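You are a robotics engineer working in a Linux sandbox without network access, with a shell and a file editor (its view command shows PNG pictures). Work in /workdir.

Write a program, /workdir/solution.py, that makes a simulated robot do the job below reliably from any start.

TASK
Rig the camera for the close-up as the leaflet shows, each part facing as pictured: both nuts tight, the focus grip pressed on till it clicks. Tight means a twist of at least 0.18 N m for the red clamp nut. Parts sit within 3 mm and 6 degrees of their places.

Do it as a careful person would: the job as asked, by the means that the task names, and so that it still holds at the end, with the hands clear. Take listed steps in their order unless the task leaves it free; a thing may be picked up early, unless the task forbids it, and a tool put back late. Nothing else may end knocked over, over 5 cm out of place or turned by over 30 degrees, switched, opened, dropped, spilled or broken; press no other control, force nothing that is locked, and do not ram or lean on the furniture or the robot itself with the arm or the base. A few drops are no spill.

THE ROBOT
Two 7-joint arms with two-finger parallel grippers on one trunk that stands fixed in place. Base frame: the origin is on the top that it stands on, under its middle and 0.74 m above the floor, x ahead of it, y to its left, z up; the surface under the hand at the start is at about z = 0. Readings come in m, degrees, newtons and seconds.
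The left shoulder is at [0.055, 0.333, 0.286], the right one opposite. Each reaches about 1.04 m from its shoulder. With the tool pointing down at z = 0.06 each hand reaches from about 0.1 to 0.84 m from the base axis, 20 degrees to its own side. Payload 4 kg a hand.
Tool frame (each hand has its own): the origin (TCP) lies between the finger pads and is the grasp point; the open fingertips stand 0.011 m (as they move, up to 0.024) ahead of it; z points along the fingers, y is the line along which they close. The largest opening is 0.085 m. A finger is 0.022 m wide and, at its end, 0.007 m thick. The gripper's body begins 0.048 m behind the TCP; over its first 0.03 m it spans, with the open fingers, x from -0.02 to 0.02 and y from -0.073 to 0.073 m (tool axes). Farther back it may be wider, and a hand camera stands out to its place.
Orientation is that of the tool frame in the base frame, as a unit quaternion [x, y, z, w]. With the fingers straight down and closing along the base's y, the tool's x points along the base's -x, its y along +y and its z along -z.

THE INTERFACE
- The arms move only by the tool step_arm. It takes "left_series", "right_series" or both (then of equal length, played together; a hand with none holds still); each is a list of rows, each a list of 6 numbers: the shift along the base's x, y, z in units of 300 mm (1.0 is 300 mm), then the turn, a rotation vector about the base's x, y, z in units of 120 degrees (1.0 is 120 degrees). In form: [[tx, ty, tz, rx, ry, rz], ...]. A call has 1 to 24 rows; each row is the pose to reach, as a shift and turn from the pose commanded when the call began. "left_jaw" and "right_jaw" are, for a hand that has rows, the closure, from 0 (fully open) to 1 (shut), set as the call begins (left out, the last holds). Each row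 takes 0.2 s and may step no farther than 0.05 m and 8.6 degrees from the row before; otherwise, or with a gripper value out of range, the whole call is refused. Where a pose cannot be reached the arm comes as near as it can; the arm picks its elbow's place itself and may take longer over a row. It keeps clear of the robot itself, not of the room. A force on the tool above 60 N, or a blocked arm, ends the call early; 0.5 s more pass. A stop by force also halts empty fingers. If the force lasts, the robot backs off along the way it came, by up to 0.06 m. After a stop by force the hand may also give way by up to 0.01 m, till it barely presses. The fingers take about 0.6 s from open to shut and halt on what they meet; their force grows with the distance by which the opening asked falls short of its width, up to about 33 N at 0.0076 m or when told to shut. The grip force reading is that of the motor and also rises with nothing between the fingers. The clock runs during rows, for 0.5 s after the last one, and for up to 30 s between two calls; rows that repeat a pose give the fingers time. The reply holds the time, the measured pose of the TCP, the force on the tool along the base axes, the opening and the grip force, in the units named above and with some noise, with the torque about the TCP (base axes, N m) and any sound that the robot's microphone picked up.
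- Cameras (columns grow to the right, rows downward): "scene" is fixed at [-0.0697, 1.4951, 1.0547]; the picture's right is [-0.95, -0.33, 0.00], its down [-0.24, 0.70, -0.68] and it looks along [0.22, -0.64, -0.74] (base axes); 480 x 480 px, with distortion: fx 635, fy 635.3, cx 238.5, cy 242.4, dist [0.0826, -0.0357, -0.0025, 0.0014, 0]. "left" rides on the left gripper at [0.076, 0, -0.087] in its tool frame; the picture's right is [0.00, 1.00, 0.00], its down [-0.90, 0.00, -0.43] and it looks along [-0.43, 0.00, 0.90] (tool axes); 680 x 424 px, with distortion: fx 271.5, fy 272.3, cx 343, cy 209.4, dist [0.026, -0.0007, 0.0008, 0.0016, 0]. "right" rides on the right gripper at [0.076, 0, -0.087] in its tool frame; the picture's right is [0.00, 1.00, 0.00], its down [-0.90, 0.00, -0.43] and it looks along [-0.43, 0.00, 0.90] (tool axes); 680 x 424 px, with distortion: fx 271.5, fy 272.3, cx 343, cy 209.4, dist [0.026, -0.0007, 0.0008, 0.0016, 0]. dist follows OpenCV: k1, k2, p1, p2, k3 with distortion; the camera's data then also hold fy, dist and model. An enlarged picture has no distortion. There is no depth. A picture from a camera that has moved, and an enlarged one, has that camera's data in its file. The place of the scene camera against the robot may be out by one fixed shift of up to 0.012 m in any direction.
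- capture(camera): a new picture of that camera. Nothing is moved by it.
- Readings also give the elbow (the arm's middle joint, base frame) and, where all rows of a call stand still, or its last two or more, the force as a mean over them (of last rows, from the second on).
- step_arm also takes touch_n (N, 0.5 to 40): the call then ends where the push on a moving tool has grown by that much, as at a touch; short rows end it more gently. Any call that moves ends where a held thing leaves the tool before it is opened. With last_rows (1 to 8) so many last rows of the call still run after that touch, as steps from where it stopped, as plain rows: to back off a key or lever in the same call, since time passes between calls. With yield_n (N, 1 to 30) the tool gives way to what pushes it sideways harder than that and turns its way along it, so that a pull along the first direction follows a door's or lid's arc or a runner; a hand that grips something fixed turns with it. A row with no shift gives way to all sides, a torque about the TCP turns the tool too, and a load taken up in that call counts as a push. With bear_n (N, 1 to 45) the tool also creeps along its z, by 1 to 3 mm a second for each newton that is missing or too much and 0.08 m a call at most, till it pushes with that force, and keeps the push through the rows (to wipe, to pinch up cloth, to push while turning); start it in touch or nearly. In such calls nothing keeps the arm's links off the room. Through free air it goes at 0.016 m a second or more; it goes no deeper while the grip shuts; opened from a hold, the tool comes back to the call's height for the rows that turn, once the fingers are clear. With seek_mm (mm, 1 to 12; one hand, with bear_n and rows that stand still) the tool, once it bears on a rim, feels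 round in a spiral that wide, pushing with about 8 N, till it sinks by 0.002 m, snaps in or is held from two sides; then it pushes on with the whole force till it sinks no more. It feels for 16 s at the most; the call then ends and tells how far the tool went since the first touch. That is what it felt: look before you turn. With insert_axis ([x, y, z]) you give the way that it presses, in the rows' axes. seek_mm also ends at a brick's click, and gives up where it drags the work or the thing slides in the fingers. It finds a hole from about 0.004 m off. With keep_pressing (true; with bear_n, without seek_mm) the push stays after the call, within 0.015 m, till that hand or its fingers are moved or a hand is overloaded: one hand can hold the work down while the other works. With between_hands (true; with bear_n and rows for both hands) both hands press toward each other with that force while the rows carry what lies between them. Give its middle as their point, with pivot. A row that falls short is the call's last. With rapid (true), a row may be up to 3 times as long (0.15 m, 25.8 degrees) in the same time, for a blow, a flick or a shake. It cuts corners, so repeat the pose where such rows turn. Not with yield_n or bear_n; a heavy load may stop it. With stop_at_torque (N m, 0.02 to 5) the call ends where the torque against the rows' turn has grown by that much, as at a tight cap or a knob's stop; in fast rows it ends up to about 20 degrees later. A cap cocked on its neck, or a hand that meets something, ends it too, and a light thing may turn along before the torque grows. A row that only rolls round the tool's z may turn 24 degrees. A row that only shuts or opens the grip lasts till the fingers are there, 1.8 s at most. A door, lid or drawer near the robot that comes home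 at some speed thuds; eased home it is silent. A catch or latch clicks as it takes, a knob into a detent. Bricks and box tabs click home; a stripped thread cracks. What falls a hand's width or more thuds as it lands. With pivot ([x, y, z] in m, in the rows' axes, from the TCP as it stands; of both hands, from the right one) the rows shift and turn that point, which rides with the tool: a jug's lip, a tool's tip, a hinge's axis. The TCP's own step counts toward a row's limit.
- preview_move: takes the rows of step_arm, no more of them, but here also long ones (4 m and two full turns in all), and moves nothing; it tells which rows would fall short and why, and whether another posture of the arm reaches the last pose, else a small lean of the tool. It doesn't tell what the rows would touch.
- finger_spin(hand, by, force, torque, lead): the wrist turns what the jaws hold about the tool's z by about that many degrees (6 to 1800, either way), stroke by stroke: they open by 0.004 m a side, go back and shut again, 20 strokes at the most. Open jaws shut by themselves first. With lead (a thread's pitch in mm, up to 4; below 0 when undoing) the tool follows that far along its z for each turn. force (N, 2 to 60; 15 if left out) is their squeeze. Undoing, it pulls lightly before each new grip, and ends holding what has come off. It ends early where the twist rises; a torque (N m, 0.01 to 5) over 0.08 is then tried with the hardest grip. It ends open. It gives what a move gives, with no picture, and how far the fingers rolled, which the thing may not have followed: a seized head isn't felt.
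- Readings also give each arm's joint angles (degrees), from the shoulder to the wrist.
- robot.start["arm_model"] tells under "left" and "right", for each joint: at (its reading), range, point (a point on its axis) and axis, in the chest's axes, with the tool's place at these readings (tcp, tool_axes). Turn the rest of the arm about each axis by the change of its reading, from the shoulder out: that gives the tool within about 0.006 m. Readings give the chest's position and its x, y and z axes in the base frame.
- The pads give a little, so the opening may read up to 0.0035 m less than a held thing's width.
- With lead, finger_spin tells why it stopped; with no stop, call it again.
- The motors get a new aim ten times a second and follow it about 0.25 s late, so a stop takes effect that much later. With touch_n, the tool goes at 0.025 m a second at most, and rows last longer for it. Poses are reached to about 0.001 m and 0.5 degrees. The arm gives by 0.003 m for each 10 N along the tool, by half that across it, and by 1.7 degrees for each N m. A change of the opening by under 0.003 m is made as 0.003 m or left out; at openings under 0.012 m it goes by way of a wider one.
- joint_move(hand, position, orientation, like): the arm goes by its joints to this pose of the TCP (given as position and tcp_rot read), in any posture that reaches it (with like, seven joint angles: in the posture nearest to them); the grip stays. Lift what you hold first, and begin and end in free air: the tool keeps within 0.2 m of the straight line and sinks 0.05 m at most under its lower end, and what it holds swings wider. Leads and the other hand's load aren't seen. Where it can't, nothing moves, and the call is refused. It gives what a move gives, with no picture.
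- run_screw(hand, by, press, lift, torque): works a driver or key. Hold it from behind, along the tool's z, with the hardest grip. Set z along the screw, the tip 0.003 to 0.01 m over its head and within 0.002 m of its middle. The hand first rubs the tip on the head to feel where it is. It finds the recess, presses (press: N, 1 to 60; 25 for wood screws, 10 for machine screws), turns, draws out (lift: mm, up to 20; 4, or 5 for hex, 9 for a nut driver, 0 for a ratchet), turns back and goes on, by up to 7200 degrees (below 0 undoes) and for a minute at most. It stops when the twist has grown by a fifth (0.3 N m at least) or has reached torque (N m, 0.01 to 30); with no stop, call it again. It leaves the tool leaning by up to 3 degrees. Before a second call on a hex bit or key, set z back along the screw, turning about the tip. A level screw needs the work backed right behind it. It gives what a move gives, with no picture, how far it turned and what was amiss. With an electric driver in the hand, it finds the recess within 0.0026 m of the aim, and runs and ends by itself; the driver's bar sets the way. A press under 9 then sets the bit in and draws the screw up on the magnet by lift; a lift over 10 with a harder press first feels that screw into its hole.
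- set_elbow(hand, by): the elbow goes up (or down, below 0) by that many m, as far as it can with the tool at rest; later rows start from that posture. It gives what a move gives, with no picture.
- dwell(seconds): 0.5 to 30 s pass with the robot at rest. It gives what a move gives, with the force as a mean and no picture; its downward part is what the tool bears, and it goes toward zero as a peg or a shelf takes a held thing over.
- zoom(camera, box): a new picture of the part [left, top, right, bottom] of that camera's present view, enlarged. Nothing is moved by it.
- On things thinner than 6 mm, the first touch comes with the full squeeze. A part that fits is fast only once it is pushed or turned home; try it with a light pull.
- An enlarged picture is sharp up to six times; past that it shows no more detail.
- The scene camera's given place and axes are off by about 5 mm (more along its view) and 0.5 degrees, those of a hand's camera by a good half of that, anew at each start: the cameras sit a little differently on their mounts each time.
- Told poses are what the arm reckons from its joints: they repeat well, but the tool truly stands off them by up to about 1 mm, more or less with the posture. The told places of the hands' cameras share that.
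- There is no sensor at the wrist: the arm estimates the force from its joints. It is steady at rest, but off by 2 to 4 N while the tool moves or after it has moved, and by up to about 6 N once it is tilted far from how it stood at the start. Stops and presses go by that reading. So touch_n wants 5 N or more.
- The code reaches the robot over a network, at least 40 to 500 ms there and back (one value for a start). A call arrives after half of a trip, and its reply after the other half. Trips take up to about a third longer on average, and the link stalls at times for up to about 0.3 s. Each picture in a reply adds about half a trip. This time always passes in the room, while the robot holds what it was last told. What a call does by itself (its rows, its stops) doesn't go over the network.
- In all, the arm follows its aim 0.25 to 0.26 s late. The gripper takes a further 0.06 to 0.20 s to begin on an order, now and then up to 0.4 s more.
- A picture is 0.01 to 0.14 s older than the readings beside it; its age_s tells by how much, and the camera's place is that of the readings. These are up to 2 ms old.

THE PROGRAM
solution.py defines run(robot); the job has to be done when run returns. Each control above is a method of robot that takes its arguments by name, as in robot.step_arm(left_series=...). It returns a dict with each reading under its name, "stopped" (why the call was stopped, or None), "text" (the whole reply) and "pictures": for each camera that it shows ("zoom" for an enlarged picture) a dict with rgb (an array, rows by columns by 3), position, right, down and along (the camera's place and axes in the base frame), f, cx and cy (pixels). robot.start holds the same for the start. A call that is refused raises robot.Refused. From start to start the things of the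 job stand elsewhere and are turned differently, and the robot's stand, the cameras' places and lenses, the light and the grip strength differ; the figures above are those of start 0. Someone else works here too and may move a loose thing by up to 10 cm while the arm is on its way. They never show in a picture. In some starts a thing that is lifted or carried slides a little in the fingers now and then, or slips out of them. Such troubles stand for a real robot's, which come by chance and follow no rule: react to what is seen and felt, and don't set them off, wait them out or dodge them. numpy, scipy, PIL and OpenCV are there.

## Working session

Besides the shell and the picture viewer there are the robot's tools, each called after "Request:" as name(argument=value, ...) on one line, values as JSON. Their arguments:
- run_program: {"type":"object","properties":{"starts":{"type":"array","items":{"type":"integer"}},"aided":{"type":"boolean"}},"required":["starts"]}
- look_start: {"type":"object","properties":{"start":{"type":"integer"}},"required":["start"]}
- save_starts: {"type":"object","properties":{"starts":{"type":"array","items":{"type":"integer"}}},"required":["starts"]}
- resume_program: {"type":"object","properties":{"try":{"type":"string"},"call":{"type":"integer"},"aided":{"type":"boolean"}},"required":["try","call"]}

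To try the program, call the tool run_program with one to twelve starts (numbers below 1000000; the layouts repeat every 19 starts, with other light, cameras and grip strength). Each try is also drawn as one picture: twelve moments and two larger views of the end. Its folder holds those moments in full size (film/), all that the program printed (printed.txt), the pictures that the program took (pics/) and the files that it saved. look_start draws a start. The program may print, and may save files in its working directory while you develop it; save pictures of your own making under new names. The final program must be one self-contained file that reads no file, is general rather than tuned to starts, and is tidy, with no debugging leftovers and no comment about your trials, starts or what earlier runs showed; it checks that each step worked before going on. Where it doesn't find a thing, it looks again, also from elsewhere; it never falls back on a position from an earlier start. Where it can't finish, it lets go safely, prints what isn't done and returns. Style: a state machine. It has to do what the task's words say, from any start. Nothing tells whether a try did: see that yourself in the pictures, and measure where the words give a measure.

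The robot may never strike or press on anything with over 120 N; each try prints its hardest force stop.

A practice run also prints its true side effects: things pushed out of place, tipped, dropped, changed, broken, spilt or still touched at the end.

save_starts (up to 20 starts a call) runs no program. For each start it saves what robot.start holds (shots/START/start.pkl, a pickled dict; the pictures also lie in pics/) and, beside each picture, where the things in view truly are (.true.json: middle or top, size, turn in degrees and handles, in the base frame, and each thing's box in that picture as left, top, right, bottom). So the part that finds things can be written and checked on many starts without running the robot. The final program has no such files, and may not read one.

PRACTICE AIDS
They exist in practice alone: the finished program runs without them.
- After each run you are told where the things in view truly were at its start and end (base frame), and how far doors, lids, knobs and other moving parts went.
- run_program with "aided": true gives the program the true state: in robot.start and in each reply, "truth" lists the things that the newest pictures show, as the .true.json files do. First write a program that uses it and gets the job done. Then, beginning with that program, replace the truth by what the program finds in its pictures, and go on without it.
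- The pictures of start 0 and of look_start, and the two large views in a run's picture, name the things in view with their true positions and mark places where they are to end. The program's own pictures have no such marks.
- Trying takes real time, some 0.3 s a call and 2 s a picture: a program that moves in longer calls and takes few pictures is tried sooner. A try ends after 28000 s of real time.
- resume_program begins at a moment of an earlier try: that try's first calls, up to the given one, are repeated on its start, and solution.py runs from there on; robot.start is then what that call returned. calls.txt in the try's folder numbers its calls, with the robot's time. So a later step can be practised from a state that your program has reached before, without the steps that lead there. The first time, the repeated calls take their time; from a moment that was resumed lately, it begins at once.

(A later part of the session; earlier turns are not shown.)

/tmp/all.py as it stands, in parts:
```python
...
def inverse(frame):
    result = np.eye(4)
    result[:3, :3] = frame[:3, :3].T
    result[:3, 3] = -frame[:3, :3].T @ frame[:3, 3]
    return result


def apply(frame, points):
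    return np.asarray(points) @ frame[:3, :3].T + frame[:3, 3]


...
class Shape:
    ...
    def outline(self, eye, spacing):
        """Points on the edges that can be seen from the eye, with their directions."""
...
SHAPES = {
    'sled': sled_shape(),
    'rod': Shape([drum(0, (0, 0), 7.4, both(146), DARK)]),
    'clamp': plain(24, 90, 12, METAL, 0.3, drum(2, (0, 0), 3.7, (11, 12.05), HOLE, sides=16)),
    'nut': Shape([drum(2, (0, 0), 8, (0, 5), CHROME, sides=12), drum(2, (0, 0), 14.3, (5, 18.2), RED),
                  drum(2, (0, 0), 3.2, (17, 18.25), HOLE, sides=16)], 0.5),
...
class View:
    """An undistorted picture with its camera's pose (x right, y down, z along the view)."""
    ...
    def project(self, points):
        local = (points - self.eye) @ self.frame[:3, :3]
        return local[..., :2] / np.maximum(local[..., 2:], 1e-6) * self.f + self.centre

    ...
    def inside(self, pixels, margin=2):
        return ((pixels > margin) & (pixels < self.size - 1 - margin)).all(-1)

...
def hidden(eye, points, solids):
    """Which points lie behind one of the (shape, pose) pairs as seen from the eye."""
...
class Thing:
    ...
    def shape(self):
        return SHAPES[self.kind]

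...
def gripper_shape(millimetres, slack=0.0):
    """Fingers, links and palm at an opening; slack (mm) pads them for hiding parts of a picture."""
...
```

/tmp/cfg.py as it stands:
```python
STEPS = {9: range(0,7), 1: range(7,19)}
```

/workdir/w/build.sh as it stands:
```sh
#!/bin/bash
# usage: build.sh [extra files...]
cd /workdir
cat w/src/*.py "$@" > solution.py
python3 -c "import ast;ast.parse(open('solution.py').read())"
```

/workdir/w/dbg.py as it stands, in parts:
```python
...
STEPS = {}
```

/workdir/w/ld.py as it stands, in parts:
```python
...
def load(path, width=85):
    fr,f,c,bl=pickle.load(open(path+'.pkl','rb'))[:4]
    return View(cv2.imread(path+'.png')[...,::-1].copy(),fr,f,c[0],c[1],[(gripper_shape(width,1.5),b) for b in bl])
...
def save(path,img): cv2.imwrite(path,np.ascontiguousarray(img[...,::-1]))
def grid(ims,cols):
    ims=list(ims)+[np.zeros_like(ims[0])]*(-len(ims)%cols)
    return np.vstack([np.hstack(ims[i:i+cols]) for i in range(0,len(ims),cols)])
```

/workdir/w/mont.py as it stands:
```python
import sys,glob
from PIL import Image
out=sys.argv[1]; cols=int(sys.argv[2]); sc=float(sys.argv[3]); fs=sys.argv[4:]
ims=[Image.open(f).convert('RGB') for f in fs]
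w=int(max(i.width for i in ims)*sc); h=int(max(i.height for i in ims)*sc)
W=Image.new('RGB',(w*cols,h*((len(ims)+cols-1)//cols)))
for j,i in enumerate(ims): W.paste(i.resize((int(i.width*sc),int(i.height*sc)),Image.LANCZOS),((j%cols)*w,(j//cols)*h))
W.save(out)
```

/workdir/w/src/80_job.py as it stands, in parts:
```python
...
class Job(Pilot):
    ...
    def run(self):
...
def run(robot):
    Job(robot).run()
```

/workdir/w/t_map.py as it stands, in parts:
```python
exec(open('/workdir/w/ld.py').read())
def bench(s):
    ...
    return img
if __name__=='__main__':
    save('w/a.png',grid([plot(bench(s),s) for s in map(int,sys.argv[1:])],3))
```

```bash
cd /workdir
head -62 runs/015_start9/printed.txt | cut -c1-230; echo; head -24 runs/015_start1/printed.txt | cut -c1-230
```

```text
   c37 v15 calibrated left sled [-1.06  1.36 -0.66 -7.84  1.22  1.12] [360.67  72.23  -0.04] -87.5545
t=72 c37 v15 step 0 rod left p0 w15 open 33/23 cost 0.0 
   c41 v17 inspect [e0.94 c0.90 x1.8 s0.82] (0.0004 0.0036) [0.45 0.06 0.01]
   c43 v17 at grasp [-0.67  0.09 -0.91 -0.05  0.    3.01]
   c44 v17 gripped 0.0148 40.7000 [-0.17 -0.21 -0.51 -0.05  0.    3.01]
   c45 v18 in hand [e0.85 c0.96 x0.5 s0.68] [-0.    0.26  0.04 -0.01 -0.86 -3.83]
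   c52 v19 carried [e0.75 c0.79 x0.5 s0.53] [-0.04 -0.44  0.25  0.02  8.34 -2.  ] 0.0148
   c53 v20 assembly 0.8213 [ 0.27 -0.29 -0.04  0.07 -0.15  2.77]
   c57 v21 carried [e0.88 c0.78 x0.5 s0.61] [ -0.03  -0.16   1.23   0.01 -19.52   0.62] 0.0148
   c58 v22 assembly 0.7548 [-0.08 -0.12  0.01  0.02 -0.24 -3.04]
   c62 v22 inserted None [-0.76 -0.23  0.32 -8.68  0.89  3.23] [-1.1, 0.2, 4.4]
   c67 v24 verify 0.6739 [-0.07  0.19  0.09  0.15  1.17  0.01] [e0.78 c0.91 x1.8 s0.69] [ 0.05 -1.06  0.23  0.08 -1.4   3.31]
t=140 c67 v24 step 1 rod left p0 w15 open 27/20 cost 1.1 
   c71 v26 inspect [e0.86 c0.93 x1.9 s0.78] (0.0006 0.0139) [0.5  0.06 0.01]
   c73 v26 at grasp [ 0.25  0.56  0.35 -5.64  2.82  2.72]
   c74 v26 gripped 0.0148 40.8000 [ 0.25  0.76  0.15 -5.64  2.82  2.72]
   c75 v27 in hand [e0.91 c0.92 x0.4 s0.70] [-0.01  0.31  0.02 -0.01  1.89  3.26]
   c80 v28 carried [e0.84 c1.00 x0.5 s0.69] [  0.04   0.28   1.01   0.15 -28.03  -9.13] 0.0148
   c81 v29 assembly 0.8012 [-0.23 -0.11 -0.08  0.54  0.9  -0.9 ]
   c84 v30 carried [e0.92 c1.00 x0.4 s0.75] [-0.04 -0.11  0.77  0.04 -5.07 -2.93] 0.0148
   c85 v31 assembly 0.8420 [ 0.17 -0.18 -0.03  0.54  0.73  0.99]
   c89 v31 inserted None [ 0.3   0.27  0.49  8.36 -3.47  2.95] [-3.2, -0.9, 3.9]
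   c94 v33 verify 0.6723 [ 0.04  0.11  0.02 -0.01 -0.7  -0.42] [e0.64 c0.96 x1.9 s0.59] [ 0.23 -0.1   0.01  0.54 -0.64 -3.37]
t=180 c94 v33 step 2 clamp left p0 w24 open 42/32 cost 0.1 
   c99 v35 inspect [e0.96 c0.74 x2.0 s0.75] (0.0004 0.0198) [ 0.17 -0.06  0.  ]
   c101 v35 at grasp [-0.19  0.61  0.3  -1.52  1.14  3.2 ]
   c102 v35 gripped 0.0241 40.4000 [-0.09  0.41  0.5  -1.52  1.14  3.2 ]
   c103 v36 in hand [e0.94 c0.58 x1.0 s0.60] [-0.4   0.11 -0.32  0.12 -8.33 -3.14]
   c109 v37 carried [e0.73 c0.84 x1.0 s0.59] [ 2.37 -0.49 -1.2  -0.61 53.29 -5.1 ] 0.0241
   c110 v38 assembly 0.7102 [-0.47  0.05 -0.11  0.14  0.57 -1.26]
   c114 v39 carried [e0.95 c0.88 x1.0 s0.79] [ -2.05   0.22   2.64   0.54 -38.98   6.95] 0.0241
   c115 v40 assembly 0.7356 [-0.12  0.06 -0.    0.11  1.04 -1.34]
   c119 v40 inserted None [-0.29  0.09  0.64 -4.46 -1.67  1.8 ] [-0.6, -1.0, 4.1]
   c122 v41 verify 0.7037 [ 0.1  -0.13 -0.11  0.07 -0.43  2.27] [e0.94 c0.94 x1.0 s0.82] [ 0.54  0.18  0.43  2.58  4.47 -2.84]
t=220 c122 v41 step 3 clamp left p0 w24 open 42/32 cost 0.1 
   c126 v43 inspect [e0.92 c0.81 x2.0 s0.76] (0.0011 0.2560) [ 0.3  -0.28  0.  ]
   c128 v43 at grasp [ 0.66  0.43  0.23 -7.03  7.45 -1.64]
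   c129 v43 gripped 0.0241 41.0000 [ 0.66  0.43  0.03 -7.03  7.45 -3.33]
   c130 v44 in hand [e0.90 c0.85 x1.0 s0.74] [ 0.6   0.23 -0.15  0.34 -6.42  1.75]
   c137 v45 carried [e0.90 c0.74 x1.0 s0.67] [ 0.03 -0.09 -0.58  0.11  1.58 -0.49] 0.0241
   c138 v46 assembly 0.7434 [ 0.22  0.64  0.21 -0.48  0.05  0.44]
   c142 v47 carried [e0.87 c0.74 x1.0 s0.65] [ 0.17 -0.12 -0.1   0.03  1.3   0.56] 0.0241
   c143 v48 assembly 0.7840 [-0.09 -0.14  0.04 -0.2   0.23 -0.25]
   c147 v48 inserted None [-0.49  0.21 -0.5  -2.17  0.06 -1.71] [-1.0, -1.4, 2.6]
   c150 v49 verify 0.7386 [ 0.06 -0.16 -0.04  0.32  0.17 -0.45] [e0.88 c0.87 x1.0 s0.72] [-0.03 -0.42 -0.19  5.46  0.06  0.63]
   c166 v55 calibrated right sled [-2.41  3.57 -2.65 -7.22  5.68  4.71] [359.54  69.31  -0.11] -87.8677
t=305 c166 v55 step 4 nut right p0 w29 open 47/37 cost 0.8 
   c168 v56 inspect [e0.91 c0.74 x1.0 s0.68] (0.0035 1.2624) [0.22 0.13 0.  ]
   c170 v56 at grasp [ 0.66  0.11  0.14 -3.55 -1.91  3.89]
   c171 v56 gripped 0.0297 40.9000 [ 0.66  0.11  0.04 -3.55 -1.91  3.89]
   c172 v57 in hand [e0.89 c0.78 x1.0 s0.68] [ 0.52 -0.18 -0.09  0.33 -4.56 -0.22]
   c178 v58 carried [e0.91 c0.75 x1.0 s0.69] [ 0.35 -0.09 -0.01  0.36 -7.49 -0.23] 0.0297
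   c179 v59 assembly 0.8547 [-0.29 -0.26 -0.01  0.76 -0.57 -2.13]
   c183 v60 carried [e0.89 c0.75 x1.0 s0.67] [  0.09   0.14  -0.22   0.85 -11.38  -0.13] 0.0297
   c184 v61 assembly 0.8814 [ 0.03  0.08 -0.03  0.26 -0.45 -0.47]
   c188 v61 inserted stopped in row 11 (right hand): the force on the tool changed by as much as was asked; the commanded pose now lies on the row's line, as far along as the tool got [-0.07 -0.17  5.59 -1.95  1.96  0.63] [-0.5, -
   c189 v61 spin None [    1.43     1.53     7.59    12.24    12.23 -3140.9 ] fingers rolled: 720.0 | strokes: 5
   c191 v62 spin the grip shut on nothing [   0.63    0.73   11.99    3.23   -6.01 -225.86] fingers rolled: 604.0 | strokes: 5 | stopped: the grip shut on nothing
   c195 v64 verify 0.8303 [-0.05 -0.92 -0.11 -0.   -0.39 -0.48] [e0.78 c0.73 x1.0 s0.57] [ -0.05  -0.02   1.56   5.7  -15.89  -1.13]
t=456 c195 v64 step 5 nut right p0 w29 open 47/37 cost 0.9 
   c197 v65 inspect [e0.84 c0.75 x1.0 s0.63] (0.0030 6.2095) [ 0.26  0.31 -0.  ]
   c199 v65 at grasp [-0.3  -0.53 -0.48 -4.42 -0.67 -0.41]

   c38 v15 calibrated left sled [-0.02 -2.7   1.23 -5.43 -6.64  2.94] [369.84  60.14   0.07] -89.8832
t=76 c38 v15 step 7 camera left p-24 w70 open 85/78 cost 2.9 
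   c42 v17 inspect [e0.81 c0.80 x2.0 s0.66] (0.0004 0.2643) [0.18 0.36 0.  ]
   c44 v17 at grasp [-0.02 -0.03  0.28  3.46  0.58 -3.75]
   c45 v17 gripped 0.0700 27.8000 [-0.22 -0.03  0.38 -2.03 -2.58 -2.73]
   c46 v18 in hand [e0.85 c0.84 x1.0 s0.69] [-0.29  0.28 -0.38 -1.57 -3.64  4.75]
   c52 v19 carried [e0.84 c0.80 x1.0 s0.66] [-0.16  0.06  0.23 -1.83 -2.78  2.07] 0.0700
   c53 v20 assembly 0.8570 [-0.14  0.21 -0.1   0.27  0.01 -0.72]
   c57 v21 carried [e0.85 c0.74 x1.0 s0.63] [-0.39  0.12  0.41 -1.66 -2.64  3.27] 0.0700
   c58 v22 assembly 0.8685 [-0.29 -0.04  0.06  0.38  0.08 -0.54]
   c62 v22 inserted None [-0.16  0.24  0.68  1.05 -0.08  0.57] [1.8, 0.8, -0.5]
   c67 v24 verify 0.7549 [ 0.37 -0.22  0.33 -0.08 -1.1   0.19] [e0.77 c0.73 x2.0 s0.59] [-0.08 -0.25  0.38 -3.4  -2.35  1.47]
t=140 c67 v24 step 8 lens left p-12 w48 open 66/56 cost 0.2 
   c71 v26 inspect [e0.84 c0.71 x2.0 s0.64] (0.0019 0.5277) [0.29 0.29 0.03]
   c73 v26 at grasp [ 0.09 -0.55 -0.02 -0.89 -1.69  1.9 ]
   c74 v26 gripped 0.0480 28.1000 [-0.01 -0.55 -0.32 -2.21 -0.2   2.04]
   c75 v27 in hand [e0.88 c0.70 x1.0 s0.63] [ 0.84  0.39 -0.   -0.44  4.94 -4.63]
   c81 v28 carried [e0.91 c0.69 x1.0 s0.64] [ 0.26  0.06 -0.05  0.05  0.19  1.2 ] 0.0480
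   c82 v29 assembly 0.6554 [ 0.07  0.07 -0.19  0.56 -0.08  0.59]
   c86 v30 carried [e0.89 c0.71 x1.0 s0.64] [-0.02  0.35  0.25 -0.04 -0.97 -1.19] 0.0480
   c87 v31 assembly 0.7315 [-0.04 -0.06 -0.16  0.34  0.14 -0.63]
   c92 v31 inserted None [ 0.35  0.2   0.47 -2.41 -1.53  2.39] [1.6, 0.4, -0.3]
   c95 v32 verify 0.8223 [ 0.2   0.09 -0.14 -0.01 -1.73  0.53] [e0.83 c0.74 x1.0 s0.62] [ -0.25   0.55  -1.05   0.8  -11.44   3.31]
t=185 c95 v32 step 9 cartridge left p12 w4 open 22/12 cost 0.7 
```

View /workdir/runs/015_start9/film.png

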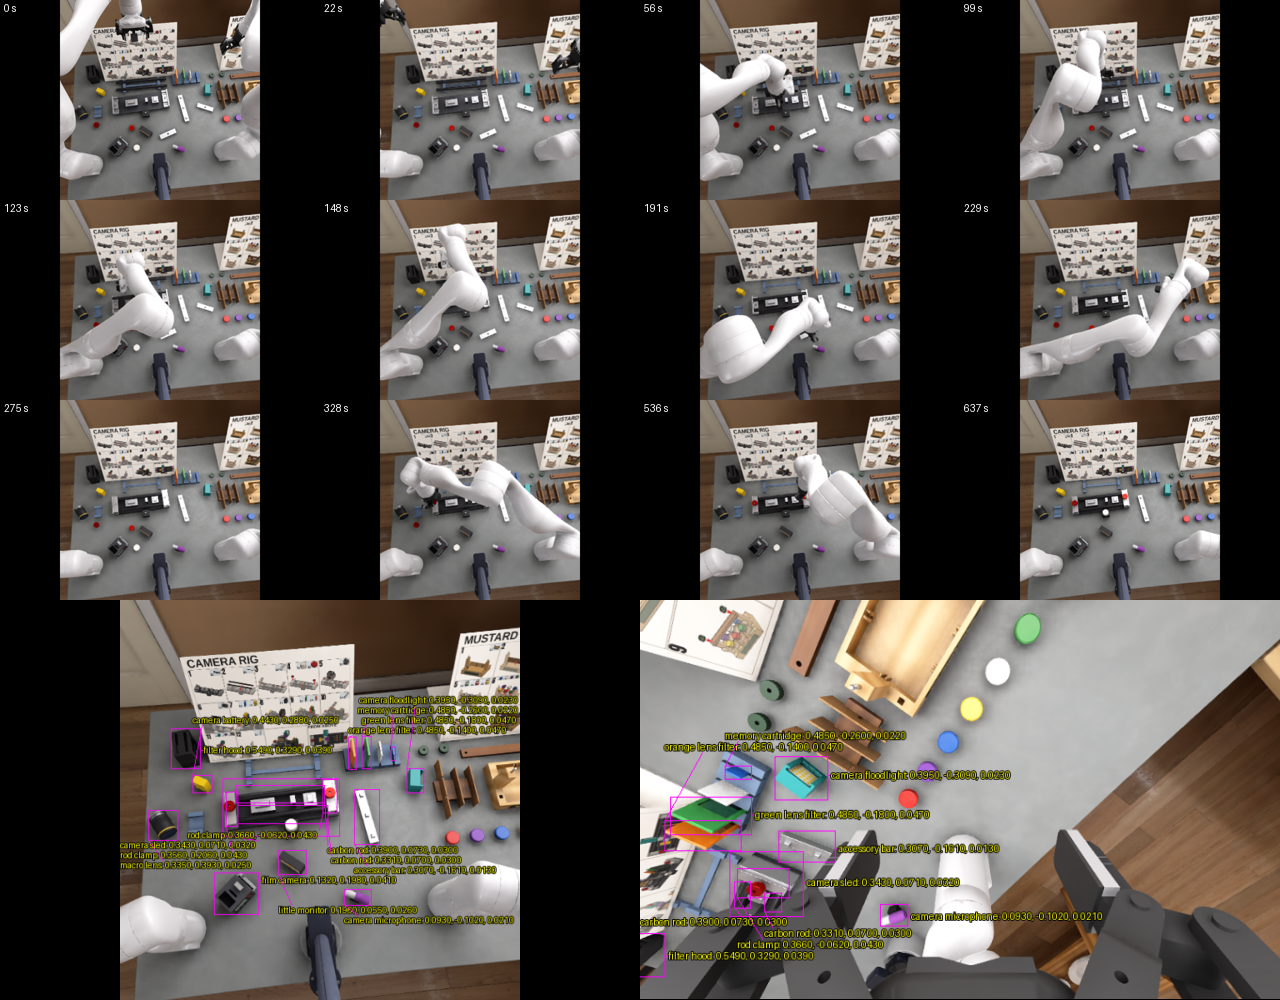

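```bash
cd /workdir; sed -n '184,194p;215,221p;245,249p' runs/015_start9/log.txt | cut -c1-520; echo; sed -n '99,120p' runs/015_start1/log.txt | cut -c1-330
cat > w/show.py <<'EOF'
exec(open('/workdir/w/ld.py').read())
def view(run,n):
    p=f'/workdir/runs/{run}/my/{n:03d}'; fr,f,c,bl,d=pickle.load(open(p+'.pkl','rb'))
    v=View(cv2.imread(p+'.png')[...,::-1].copy(),fr,f,c[0],c[1],[(gripper_shape(round(d['width']*1e3),1.5),bl[0])]); v.d=d; v.tool=bl[0]
    v.solids=[(SHAPES[k],(bl[0]@d['held'] if i==d['part'] and d['held'] is not None else f)) for i,(k,f,h) in enumerate(d['things'])]
    return v
def overlay(v,sc=1):
    img=cv2.resize(v.rgb,(680*sc,424*sc)) if tuple(v.size)!=(680*sc,424*sc) else v.rgb.copy()
    k=img.shape[1]/v.size[0]
    allS=v.solids+[(gripper_shape(round(v.d['width']*1e3)),v.tool)]
    for i,(sh,fr) in enumerate(allS):
        px=np.linalg.norm(apply(fr,sh.middle)-v.eye)/v.f
        p,_=sh.outline(apply(inverse(fr),v.eye),max(5*px,sh.radius/200)); p=apply(fr,p); p=p[v.inside(v.project(p))]
        p=p[~hidden(v.eye,p,allS[:i]+allS[i+1:])]
        for q in v.project(p):
            x,y=int(round((q[0]+.5)*k-.5)),int(round((q[1]+.5)*k-.5))
            img[y:y+2,x:x+2]=(255,0,255) if i==v.d['part'] else (0,255,255) if i==len(allS)-1 else (0,255,0)
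    return img
if __name__=='__main__':
    raw=sys.argv[1]=='-r'; a=sys.argv[1+raw:]; ims=[]
    for x in a:
        if not x.isdigit(): run=x; continue
        v=view(run,int(x)); im=cv2.resize(v.rgb,(680,424)) if raw else overlay(v)
        cv2.putText(im,f"{run[:3]}/{run[9:]} v{x} {v.d['state']}",(4,14),0,.5,(255,255,0)); ims.append(im)
    save('/workdir/w/a.png',grid(ims,2 if len(ims)<5 else 3))
EOF
python3 w/show.py 015_start1 34 35 38 39 40 47
```

```text
184 t=328.1 zoom {'camera': 'right', 'box': [100, 68, 573, 363]} p=[0.3552, 0.2038, 0.0998] F=[-0.3, 0.6, 0.2] T=[0.02, -0.01, -0.09] w=0.0297 g=41.3 q=[62.7, 51.0, 3.5, 65.8, -2.8, 63.0, 2.8] 1.45 times; it has an f, cx and cy of its own
185 t=329.9 step_arm {'right_series': 1} p=[0.3549, 0.2026, 0.0999] F=[-1.2, 1.1, -0.6] T=[-0.06, -0.11, -0.05] w=0.0297 g=40.6 q=[62.2, 51.0, 3.2, 65.8, -3.1, 63.2, 3.2] right joints allow a turn about the tool's z of: [210.0, -200.0]
186 t=330.8 step_arm {'right_series': 1} p=[0.3549, 0.2025, 0.098] F=[-0.1, 0.8, -0.4] T=[0.02, 0.05, -0.07] w=0.0297 g=40.9 q=[62.3, 51.1, 3.2, 65.9, -3.1, 63.0, 3.2] right joints allow a turn about the tool's z of: [210.0, -200.0]
187 t=331.8 step_arm {'right_series': 1} p=[0.3548, 0.2034, 0.1] F=[0.1, -0.4, -1.7] T=[0.23, 0.14, -0.1] w=0.0297 g=40.8 q=[62.7, 50.9, 3.5, 65.9, -2.8, 63.0, 2.8] right joints allow a turn about the tool's z of: [210.0, -200.0]
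188 t=334.8 step_arm {'right_series': 11, 'touch_n': 7.0} p=[0.3546, 0.2028, 0.0857] F=[-0.5, -0.8, 0.2] T=[0.14, -0.1, -0.04] w=0.0297 g=40.6 q=[62.3, 52.0, 3.1, 66.4, -3.0, 61.6, 3.0] right joints allow a turn about the tool's z of: [210.0, -200.0] | stopped in row 11 (right hand): the force on the tool changed by as much as was asked; the commanded pose now lies on the row's line, as far along as the tool got
189 t=384.0 finger_spin {'hand': 'right', 'by': 720, 'torque': 0.26, 'lead': 1.5} p=[0.3561, 0.2045, 0.0877] F=[-0.3, 0.2, -2.3] T=[-0.13, 0.11, -0.02] w=0.044 g=0.0 q=[75.9, 54.5, 32.3, 66.8, -28.1, 65.7, -161.5] fingers rolled: 720.0 | strokes: 5
190 t=384.0 zoom {'camera': 'right', 'box': [85, 62, 593, 378]} p=[0.3561, 0.2045, 0.0877] F=[-0.3, 0.2, -2.3] T=[-0.13, 0.11, -0.02] w=0.044 g=0.0 q=[75.9, 54.5, 32.3, 66.8, -28.1, 65.7, -161.5] 1.36 times; it has an f, cx and cy of its own
191 t=452.6 finger_spin {'hand': 'right', 'by': 720, 'torque': 0.26, 'lead': 1.5} p=[0.3553, 0.2037, 0.0921] F=[0.2, 1.0, -0.1] T=[0.08, 0.08, -0.14] w=0.0 g=32.9 q=[57.0, 51.9, -8.6, 66.2, 7.8, 61.9, -16.8] fingers rolled: 604.0 | strokes: 5 | stopped: the grip shut on nothing
192 t=452.6 zoom {'camera': 'right', 'box': [92, 63, 596, 378]} p=[0.3553, 0.2037, 0.0921] F=[0.2, 1.0, -0.1] T=[0.08, 0.08, -0.14] w=0.0 g=32.9 q=[57.0, 51.9, -8.6, 66.2, 7.8, 61.9, -16.8] 1.36 times; it has an f, cx and cy of its own
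193 t=454.3 step_arm {'right_series': 1, 'right_jaw': 0.570926143024619} p=[0.3553, 0.2036, 0.0919] F=[-0.2, 1.5, -0.4] T=[0.04, -0.07, -0.18] w=0.0367 g=0.1 q=[57.0, 51.9, -8.6, 66.2, 7.8, 61.9, -16.8] right joints allow a turn about the tool's z of: [190.0, -220.0]
194 t=456.2 step_arm {'right_series': 6} p=[0.3552, 0.2037, 0.1722] F=[0.8, 1.4, -1.5] T=[-0.17, 0.13, -0.17] w=0.0367 g=0.0 q=[56.9, 47.2, -9.1, 60.2, 7.1, 72.4, -16.0] right joints allow a turn about the tool's z of: [180.0, -210.0]
215 t=483.9 step_arm {'right_series': 1} p=[0.3643, -0.0651, 0.0987] F=[0.3, 1.5, -0.4] T=[-0.1, 0.05, -0.26] w=0.03 g=41.0 q=[34.5, 29.8, -8.7, 111.5, 6.8, 39.2, -15.5] right joints allow a turn about the tool's z of: [230.0, -250.0]
216 t=486.5 step_arm {'right_series': 11, 'touch_n': 7.0} p=[0.3645, -0.0652, 0.0868] F=[-0.1, 1.5, 0.1] T=[0.03, 0.03, 0.01] w=0.03 g=40.7 q=[34.6, 31.2, -8.5, 112.1, 7.1, 37.2, -15.7] right joints allow a turn about the tool's z of: [230.0, -250.0] | stopped in row 10 (right hand): the force on the tool changed by as much as was asked; the commanded pose now lies on the row's line, as far along as the tool got
217 t=535.6 finger_spin {'hand': 'right', 'by': 720, 'torque': 0.26, 'lead': 1.5} p=[0.366, -0.0634, 0.0882] F=[-0.3, -0.6, -1.3] T=[0.21, 0.05, -0.1] w=0.0448 g=0.1 q=[72.4, 36.6, 45.5, 113.3, -36.3, 45.2, -154.3] fingers rolled: 720.0 | strokes: 5
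218 t=535.6 zoom {'camera': 'right', 'box': [83, 60, 590, 376]} p=[0.366, -0.0634, 0.0882] F=[-0.3, -0.6, -1.3] T=[0.21, 0.05, -0.1] w=0.0448 g=0.1 q=[72.4, 36.6, 45.5, 113.3, -36.3, 45.2, -154.3] 1.36 times; it has an f, cx and cy of its own
219 t=581.5 finger_spin {'hand': 'right', 'by': 720, 'torque': 0.26, 'lead': 1.5} p=[0.3657, -0.0659, 0.0933] F=[1.4, 0.8, -1.1] T=[-0.12, 0.33, 0.02] w=0.0 g=31.0 q=[45.4, 29.7, 6.8, 112.6, -5.8, 37.6, -33.6] fingers rolled: 390.0 | strokes: 3 | stopped: the grip shut on nothing
220 t=581.5 zoom {'camera': 'right', 'box': [111, 69, 597, 372]} p=[0.3657, -0.0659, 0.0933] F=[1.4, 0.8, -1.1] T=[-0.12, 0.33, 0.02] w=0.0 g=31.0 q=[45.4, 29.7, 6.8, 112.6, -5.8, 37.6, -33.6] 1.41 times; it has an f, cx and cy of its own
221 t=583.2 step_arm {'right_series': 1, 'right_jaw': 0.570926143024619} p=[0.3657, -0.066, 0.0932] F=[0.7, 0.6, -1.1] T=[-0.08, 0.19, 0.06] w=0.0367 g=0.1 q=[45.4, 29.7, 6.8, 112.6, -5.8, 37.5, -33.6] right joints allow a turn about the tool's z of: [200.0, -280.0]
245 t=619.1 step_arm {'right_series': 1} p=[0.2923, 0.0497, 0.0768] F=[-1.6, 1.3, 0.0] T=[-0.2, -0.23, -0.11] w=0.0319 g=41.0 q=[51.9, 39.3, -16.7, 100.0, 22.5, 48.9, 40.7] right joints allow a turn about the tool's z of: [280.0, -170.0]
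246 t=621.8 step_arm {'right_series': 10, 'touch_n': 7.0} p=[0.2917, 0.0502, 0.0624] F=[0.6, -1.0, 4.8] T=[-0.33, -0.13, -0.11] w=0.0319 g=40.8 q=[53.0, 40.6, -15.7, 100.9, 23.6, 46.6, 39.1] right joints allow a turn about the tool's z of: [280.0, -170.0]
247 t=625.5 step_arm {'right_series': 15, 'touch_n': 30} p=[0.2919, 0.05, 0.0586] F=[-3.5, -7.6, 28.2] T=[-0.52, -0.25, 0.0] w=0.0319 g=40.9 q=[53.0, 41.2, -15.7, 100.7, 23.9, 46.5, 39.3] right joints allow a turn about the tool's z of: [290.0, -170.0] | heard: snap
248 t=626.5 step_arm {'right_series': 1} p=[0.2919, 0.05, 0.0585] F=[-3.3, -7.3, 26.1] T=[-0.5, -0.25, 0.06] w=0.0319 g=40.8 q=[52.8, 41.1, -15.8, 100.8, 23.8, 46.3, 39.4] right joints allow a turn about the tool's z of: [290.0, -170.0]
249 t=628.0 step_arm {'right_series': 1, 'right_jaw': 0.5427901524032825} p=[0.2919, 0.0499, 0.0584] F=[-0.9, 0.9, -0.2] T=[-0.19, -0.25, 0.07] w=0.0384 g=0.0 q=[52.8, 41.1, -15.8, 100.9, 23.8, 46.3, 39.3] right joints allow a turn about the tool's z of: [290.0, -170.0]

99 t=193.7 zoom {'camera': 'left', 'box': [267, 147, 423, 245]} p=[0.4673, -0.2611, 0.1335] F=[0.0, -1.3, 0.9] T=[-0.02, -0.07, 0.0] w=0.0224 g=0.1 q=[65.2, 63.3, 20.4, 34.8, -8.1, 77.4, -58.9] 4.33 times; it has an f, cx and cy of its own
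100 t=195.4 step_arm {'left_series': 1, 'left_jaw': 0.7409144196951933} p=[0.4685, -0.2593, 0.1247] F=[0.2, -1.2, 0.4] T=[-0.01, -0.12, -0.01] w=0.0224 g=0.0 q=[65.1, 62.6, 19.6, 37.9, -7.7, 74.3, -55.0] left joints allow a turn about the tool's z of: [240.0, -130.0]
101 t=199.2 step_arm {'left_series': 15, 'touch_n': 7.0} p=[0.4822, -0.2595, 0.0549] F=[-0.5, -1.2, 1.5] T=[0.08, -0.16, 0.23] w=0.0224 g=0.1 q=[64.0, 67.8, 18.9, 39.5, -8.0, 67.6, -54.9] left joints allow a turn about the tool's z of: [250.0, -130.0]
102 t=200.5 step_arm {'left_series': 1, 'left_jaw': 1.0} p=[0.482, -0.2595, 0.0547] F=[-0.4, -1.2, 1.5] T=[0.11, -0.12, 0.25] w=0.0041 g=23.9 q=[64.1, 67.7, 18.9, 39.6, -8.0, 67.5, -54.9] left joints allow a turn about the tool's z of: [250.0, -130.0]
103 t=200.5 zoom {'camera': 'left', 'box': [246, 196, 445, 320]} p=[0.482, -0.2595, 0.0547] F=[-0.4, -1.2, 1.5] T=[0.11, -0.12, 0.25] w=0.0041 g=23.9 q=[64.1, 67.7, 18.9, 39.6, -8.0, 67.5, -54.9] 3.43 times; it has an f, cx and cy of its own
104 t=203.0 step_arm {'left_series': 6} p=[0.474, -0.2599, 0.1152] F=[-0.5, -0.5, -0.9] T=[-0.12, -0.28, 0.19] w=0.0041 g=23.9 q=[64.4, 63.8, 19.0, 37.0, -7.4, 74.0, -55.1] left joints allow a turn about the tool's z of: [240.0, -130.0]
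105 t=207.0 step_arm {'left_series': 14} p=[0.367, 0.1117, 0.185] F=[-1.1, -2.0, 2.3] T=[0.14, -0.33, 0.32] w=0.0041 g=24.4 q=[61.5, 12.9, 23.7, 119.6, 3.6, 39.4, -41.8] left joints allow a turn about the tool's z of: [290.0, -210.0]
106 t=208.1 step_arm {'left_series': 1} p=[0.3674, 0.1113, 0.1838] F=[-0.2, -0.7, 1.8] T=[0.03, -0.2, 0.34] w=0.0041 g=24.0 q=[61.4, 12.8, 23.6, 120.0, 3.5, 38.6, -41.6] left joints allow a turn about the tool's z of: [290.0, -210.0]
107 t=209.1 step_arm {'left_series': 1} p=[0.3672, 0.1116, 0.1842] F=[-0.6, -1.8, 1.5] T=[0.2, -0.22, 0.32] w=0.0041 g=24.2 q=[61.4, 13.0, 23.7, 119.7, 3.6, 39.2, -41.7] left joints allow a turn about the tool's z of: [290.0, -210.0]
108 t=209.1 zoom {'camera': 'left', 'box': [248, 196, 446, 319]} p=[0.3672, 0.1116, 0.1842] F=[-0.6, -1.8, 1.5] T=[0.2, -0.22, 0.32] w=0.0041 g=24.2 q=[61.4, 13.0, 23.7, 119.7, 3.6, 39.2, -41.7] 3.45 times; it has an f, cx and cy of its own
109 t=209.1 zoom {'camera': 'left', 'box': [195, 131, 499, 321]} p=[0.3672, 0.1116, 0.1842] F=[-0.6, -1.8, 1.5] T=[0.2, -0.22, 0.32] w=0.0041 g=24.2 q=[61.4, 13.0, 23.7, 119.7, 3.6, 39.2, -41.7] 2.24 times; it has an f, cx and cy of its own
110 t=211.6 step_arm {'left_series': 1} p=[0.3666, 0.1108, 0.1693] F=[0.0, 0.8, 1.3] T=[-0.41, -0.14, 0.07] w=0.0041 g=24.0 q=[61.0, 14.7, 23.3, 121.1, 3.0, 36.2, -41.5] left joints allow a turn about the tool's z of: [280.0, -210.0]
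111 t=212.6 step_arm {'left_series': 1} p=[0.3674, 0.1116, 0.1689] F=[-0.7, -0.1, 0.6] T=[-0.31, -0.23, 0.06] w=0.0041 g=24.2 q=[60.8, 14.5, 23.4, 121.4, 2.8, 35.6, -41.7] left joints allow a turn about the tool's z of: [280.0, -210.0]
112 t=213.6 step_arm {'left_series': 1} p=[0.3676, 0.1113, 0.1691] F=[-0.4, 0.4, 1.9] T=[-0.34, -0.27, 0.02] w=0.0041 g=23.9 q=[60.7, 14.7, 23.2, 121.0, 2.8, 36.2, -41.2] left joints allow a turn about the tool's z of: [280.0, -210.0]
113 t=213.6 zoom {'camera': 'left', 'box': [248, 196, 446, 319]} p=[0.3676, 0.1113, 0.1691] F=[-0.4, 0.4, 1.9] T=[-0.34, -0.27, 0.02] w=0.0041 g=23.9 q=[60.7, 14.7, 23.2, 121.0, 2.8, 36.2, -41.2] 3.45 times; it has an f, cx and cy of its own
114 t=213.6 zoom {'camera': 'left', 'box': [182, 131, 510, 336]} p=[0.3676, 0.1113, 0.1691] F=[-0.4, 0.4, 1.9] T=[-0.34, -0.27, 0.02] w=0.0041 g=23.9 q=[60.7, 14.7, 23.2, 121.0, 2.8, 36.2, -41.2] 2.08 times; it has an f, cx and cy of its own
115 t=215.8 step_arm {'left_series': 1} p=[0.368, 0.1116, 0.1691] F=[0.0, -0.2, -0.2] T=[-0.22, -0.14, 0.05] w=0.0041 g=24.3 q=[56.9, 16.0, 21.6, 118.1, -1.4, 40.4, -35.7] left joints allow a turn about the tool's z of: [280.0, -210.0]
116 t=216.9 step_arm {'left_series': 1} p=[0.3692, 0.1101, 0.1682] F=[0.0, -0.9, 1.2] T=[-0.11, -0.11, 0.12] w=0.0041 g=24.2 q=[56.2, 16.3, 21.3, 117.8, -2.1, 40.5, -34.9] left joints allow a turn about the tool's z of: [280.0, -210.0]
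117 t=218.0 step_arm {'left_series': 1} p=[0.3692, 0.1122, 0.1685] F=[-0.1, 0.1, 0.5] T=[-0.05, -0.25, -0.03] w=0.0041 g=24.1 q=[55.7, 15.9, 21.1, 118.4, -2.3, 39.9, -34.1] left joints allow a turn about the tool's z of: [280.0, -210.0]
118 t=221.5 step_arm {'left_series': 13, 'touch_n': 7.0} p=[0.3693, 0.1106, 0.1474] F=[-0.1, -0.7, 1.5] T=[0.01, -0.11, 0.22] w=0.0041 g=24.3 q=[55.5, 18.7, 20.6, 119.4, -3.0, 36.7, -34.5] left joints allow a turn about the tool's z of: [280.0, -210.0] | stopped in row 13 (left hand): the force on the tool changed by as much as 
119 t=223.1 step_arm {'left_series': 4} p=[0.3684, 0.1111, 0.1844] F=[0.4, 0.2, -0.8] T=[-0.23, 0.02, 0.01] w=0.0041 g=24.3 q=[56.7, 14.5, 21.3, 116.4, -0.8, 43.7, -36.2] left joints allow a turn about the tool's z of: [290.0, -210.0]
120 t=224.1 step_arm {'left_series': 1} p=[0.3684, 0.1111, 0.1844] F=[0.9, -0.2, -0.4] T=[-0.22, 0.05, 0.02] w=0.0041 g=24.5 q=[56.6, 14.2, 21.3, 116.8, -0.9, 43.0, -36.1] left joints allow a turn about the tool's z of: [280.0, -210.0]
```

View /workdir/w/a.png

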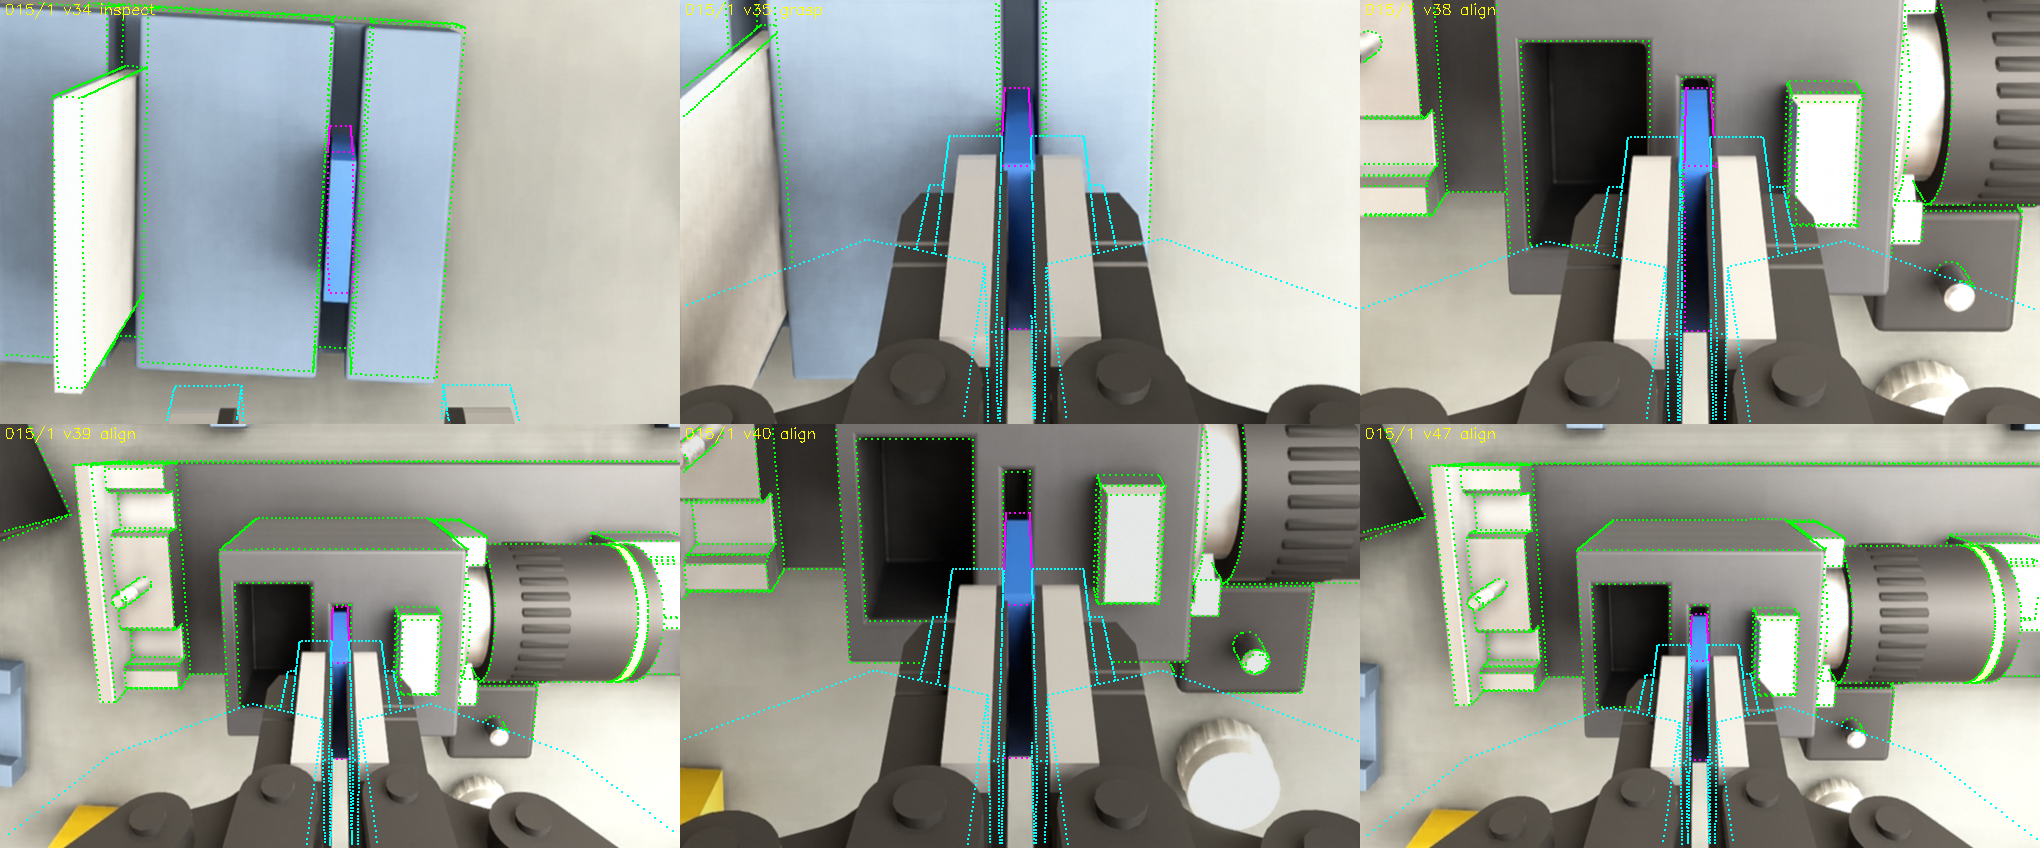

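```bash
cd /workdir; ls runs/004_start9/pics | head -50; python3 w/show.py 015_start9 61 62 63 64 79 80; cp w/a.png w/b.png
```

```text
000_left.json
000_left.png
000_right.json
000_right.png
000_scene.json
000_scene.png
004_left.json
004_left.png
005_zoom.json
005_zoom.png
006_zoom.json
006_zoom.png
007_zoom.json
007_zoom.png
009_zoom.json
009_zoom.png
010_zoom.json
010_zoom.png
011_zoom.json
011_zoom.png
012_zoom.json
012_zoom.png
013_zoom.json
013_zoom.png
014_zoom.json
014_zoom.png
015_zoom.json
015_zoom.png
016_zoom.json
016_zoom.png
017_zoom.json
017_zoom.png
018_zoom.json
018_zoom.png
019_zoom.json
019_zoom.png
020_zoom.json
020_zoom.png
021_zoom.json
021_zoom.png
022_zoom.json
022_zoom.png
023_zoom.json
023_zoom.png
025_zoom.json
025_zoom.png
026_zoom.json
026_zoom.png
```

View /workdir/w/b.png

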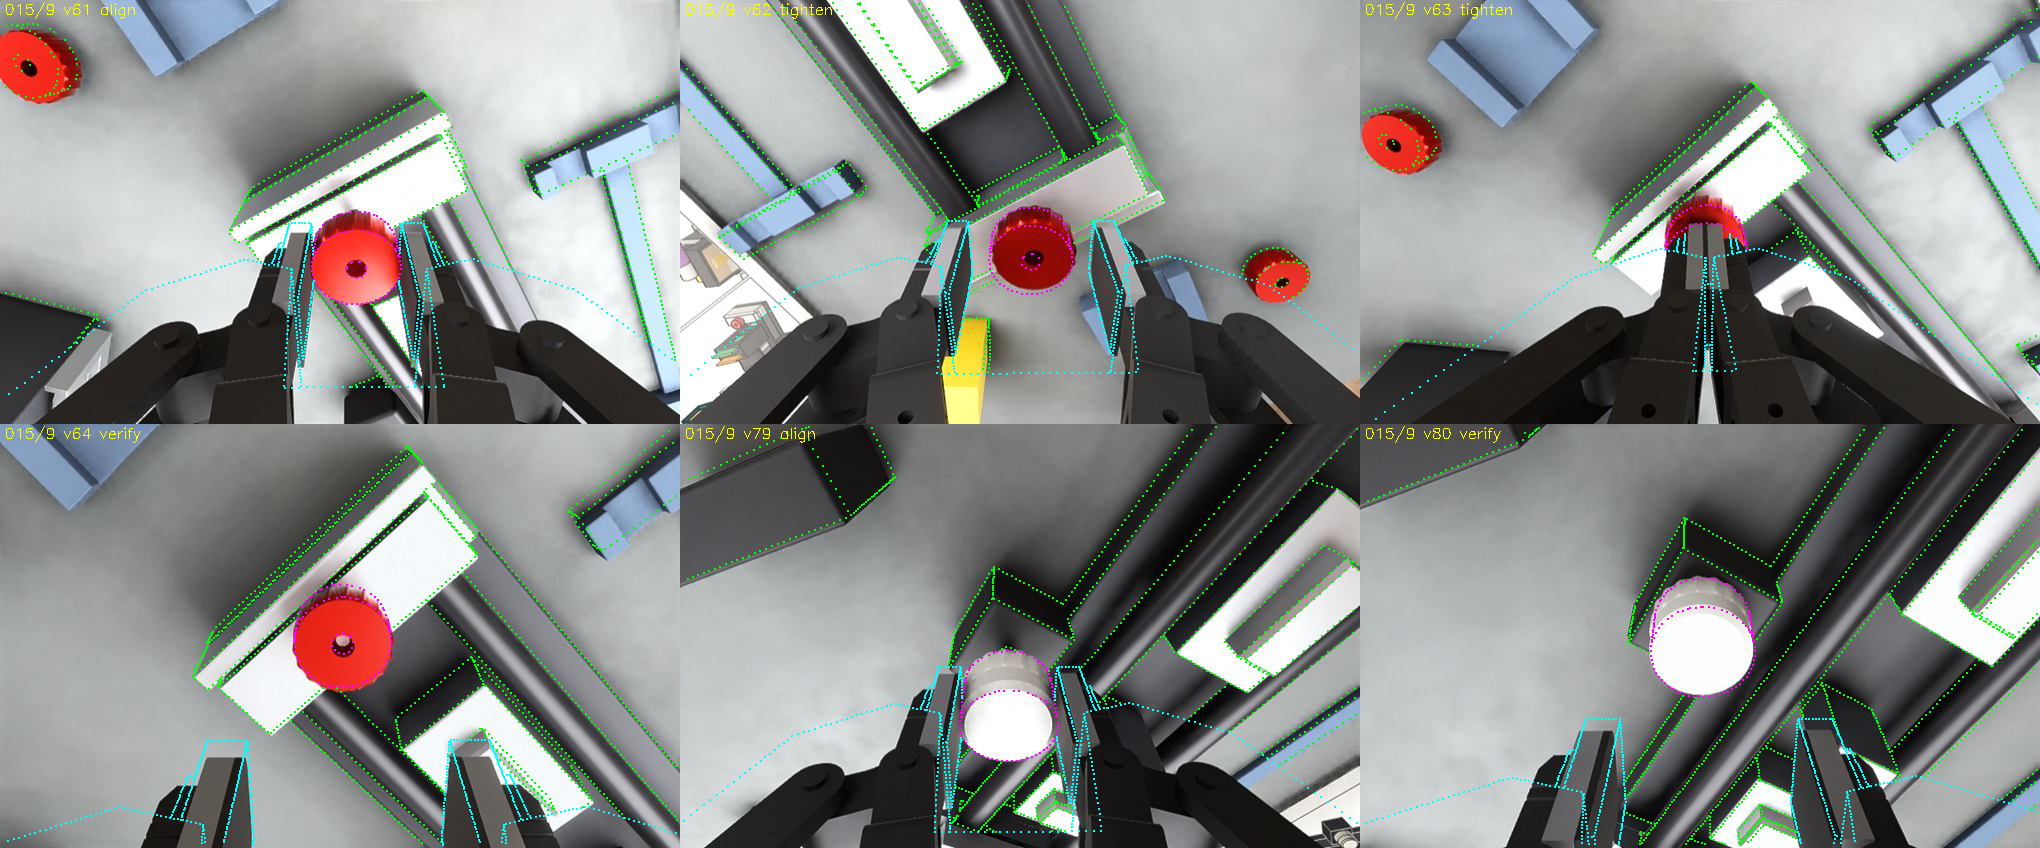

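```bash
cd /workdir; python3 w/mont.py w/a.png 4 0.7 runs/004_start9/pics/0{09,10,11,12,13,14,15,16,17,18,19,20,21,22,23,25}_zoom.png
```

```text
(no output)
```

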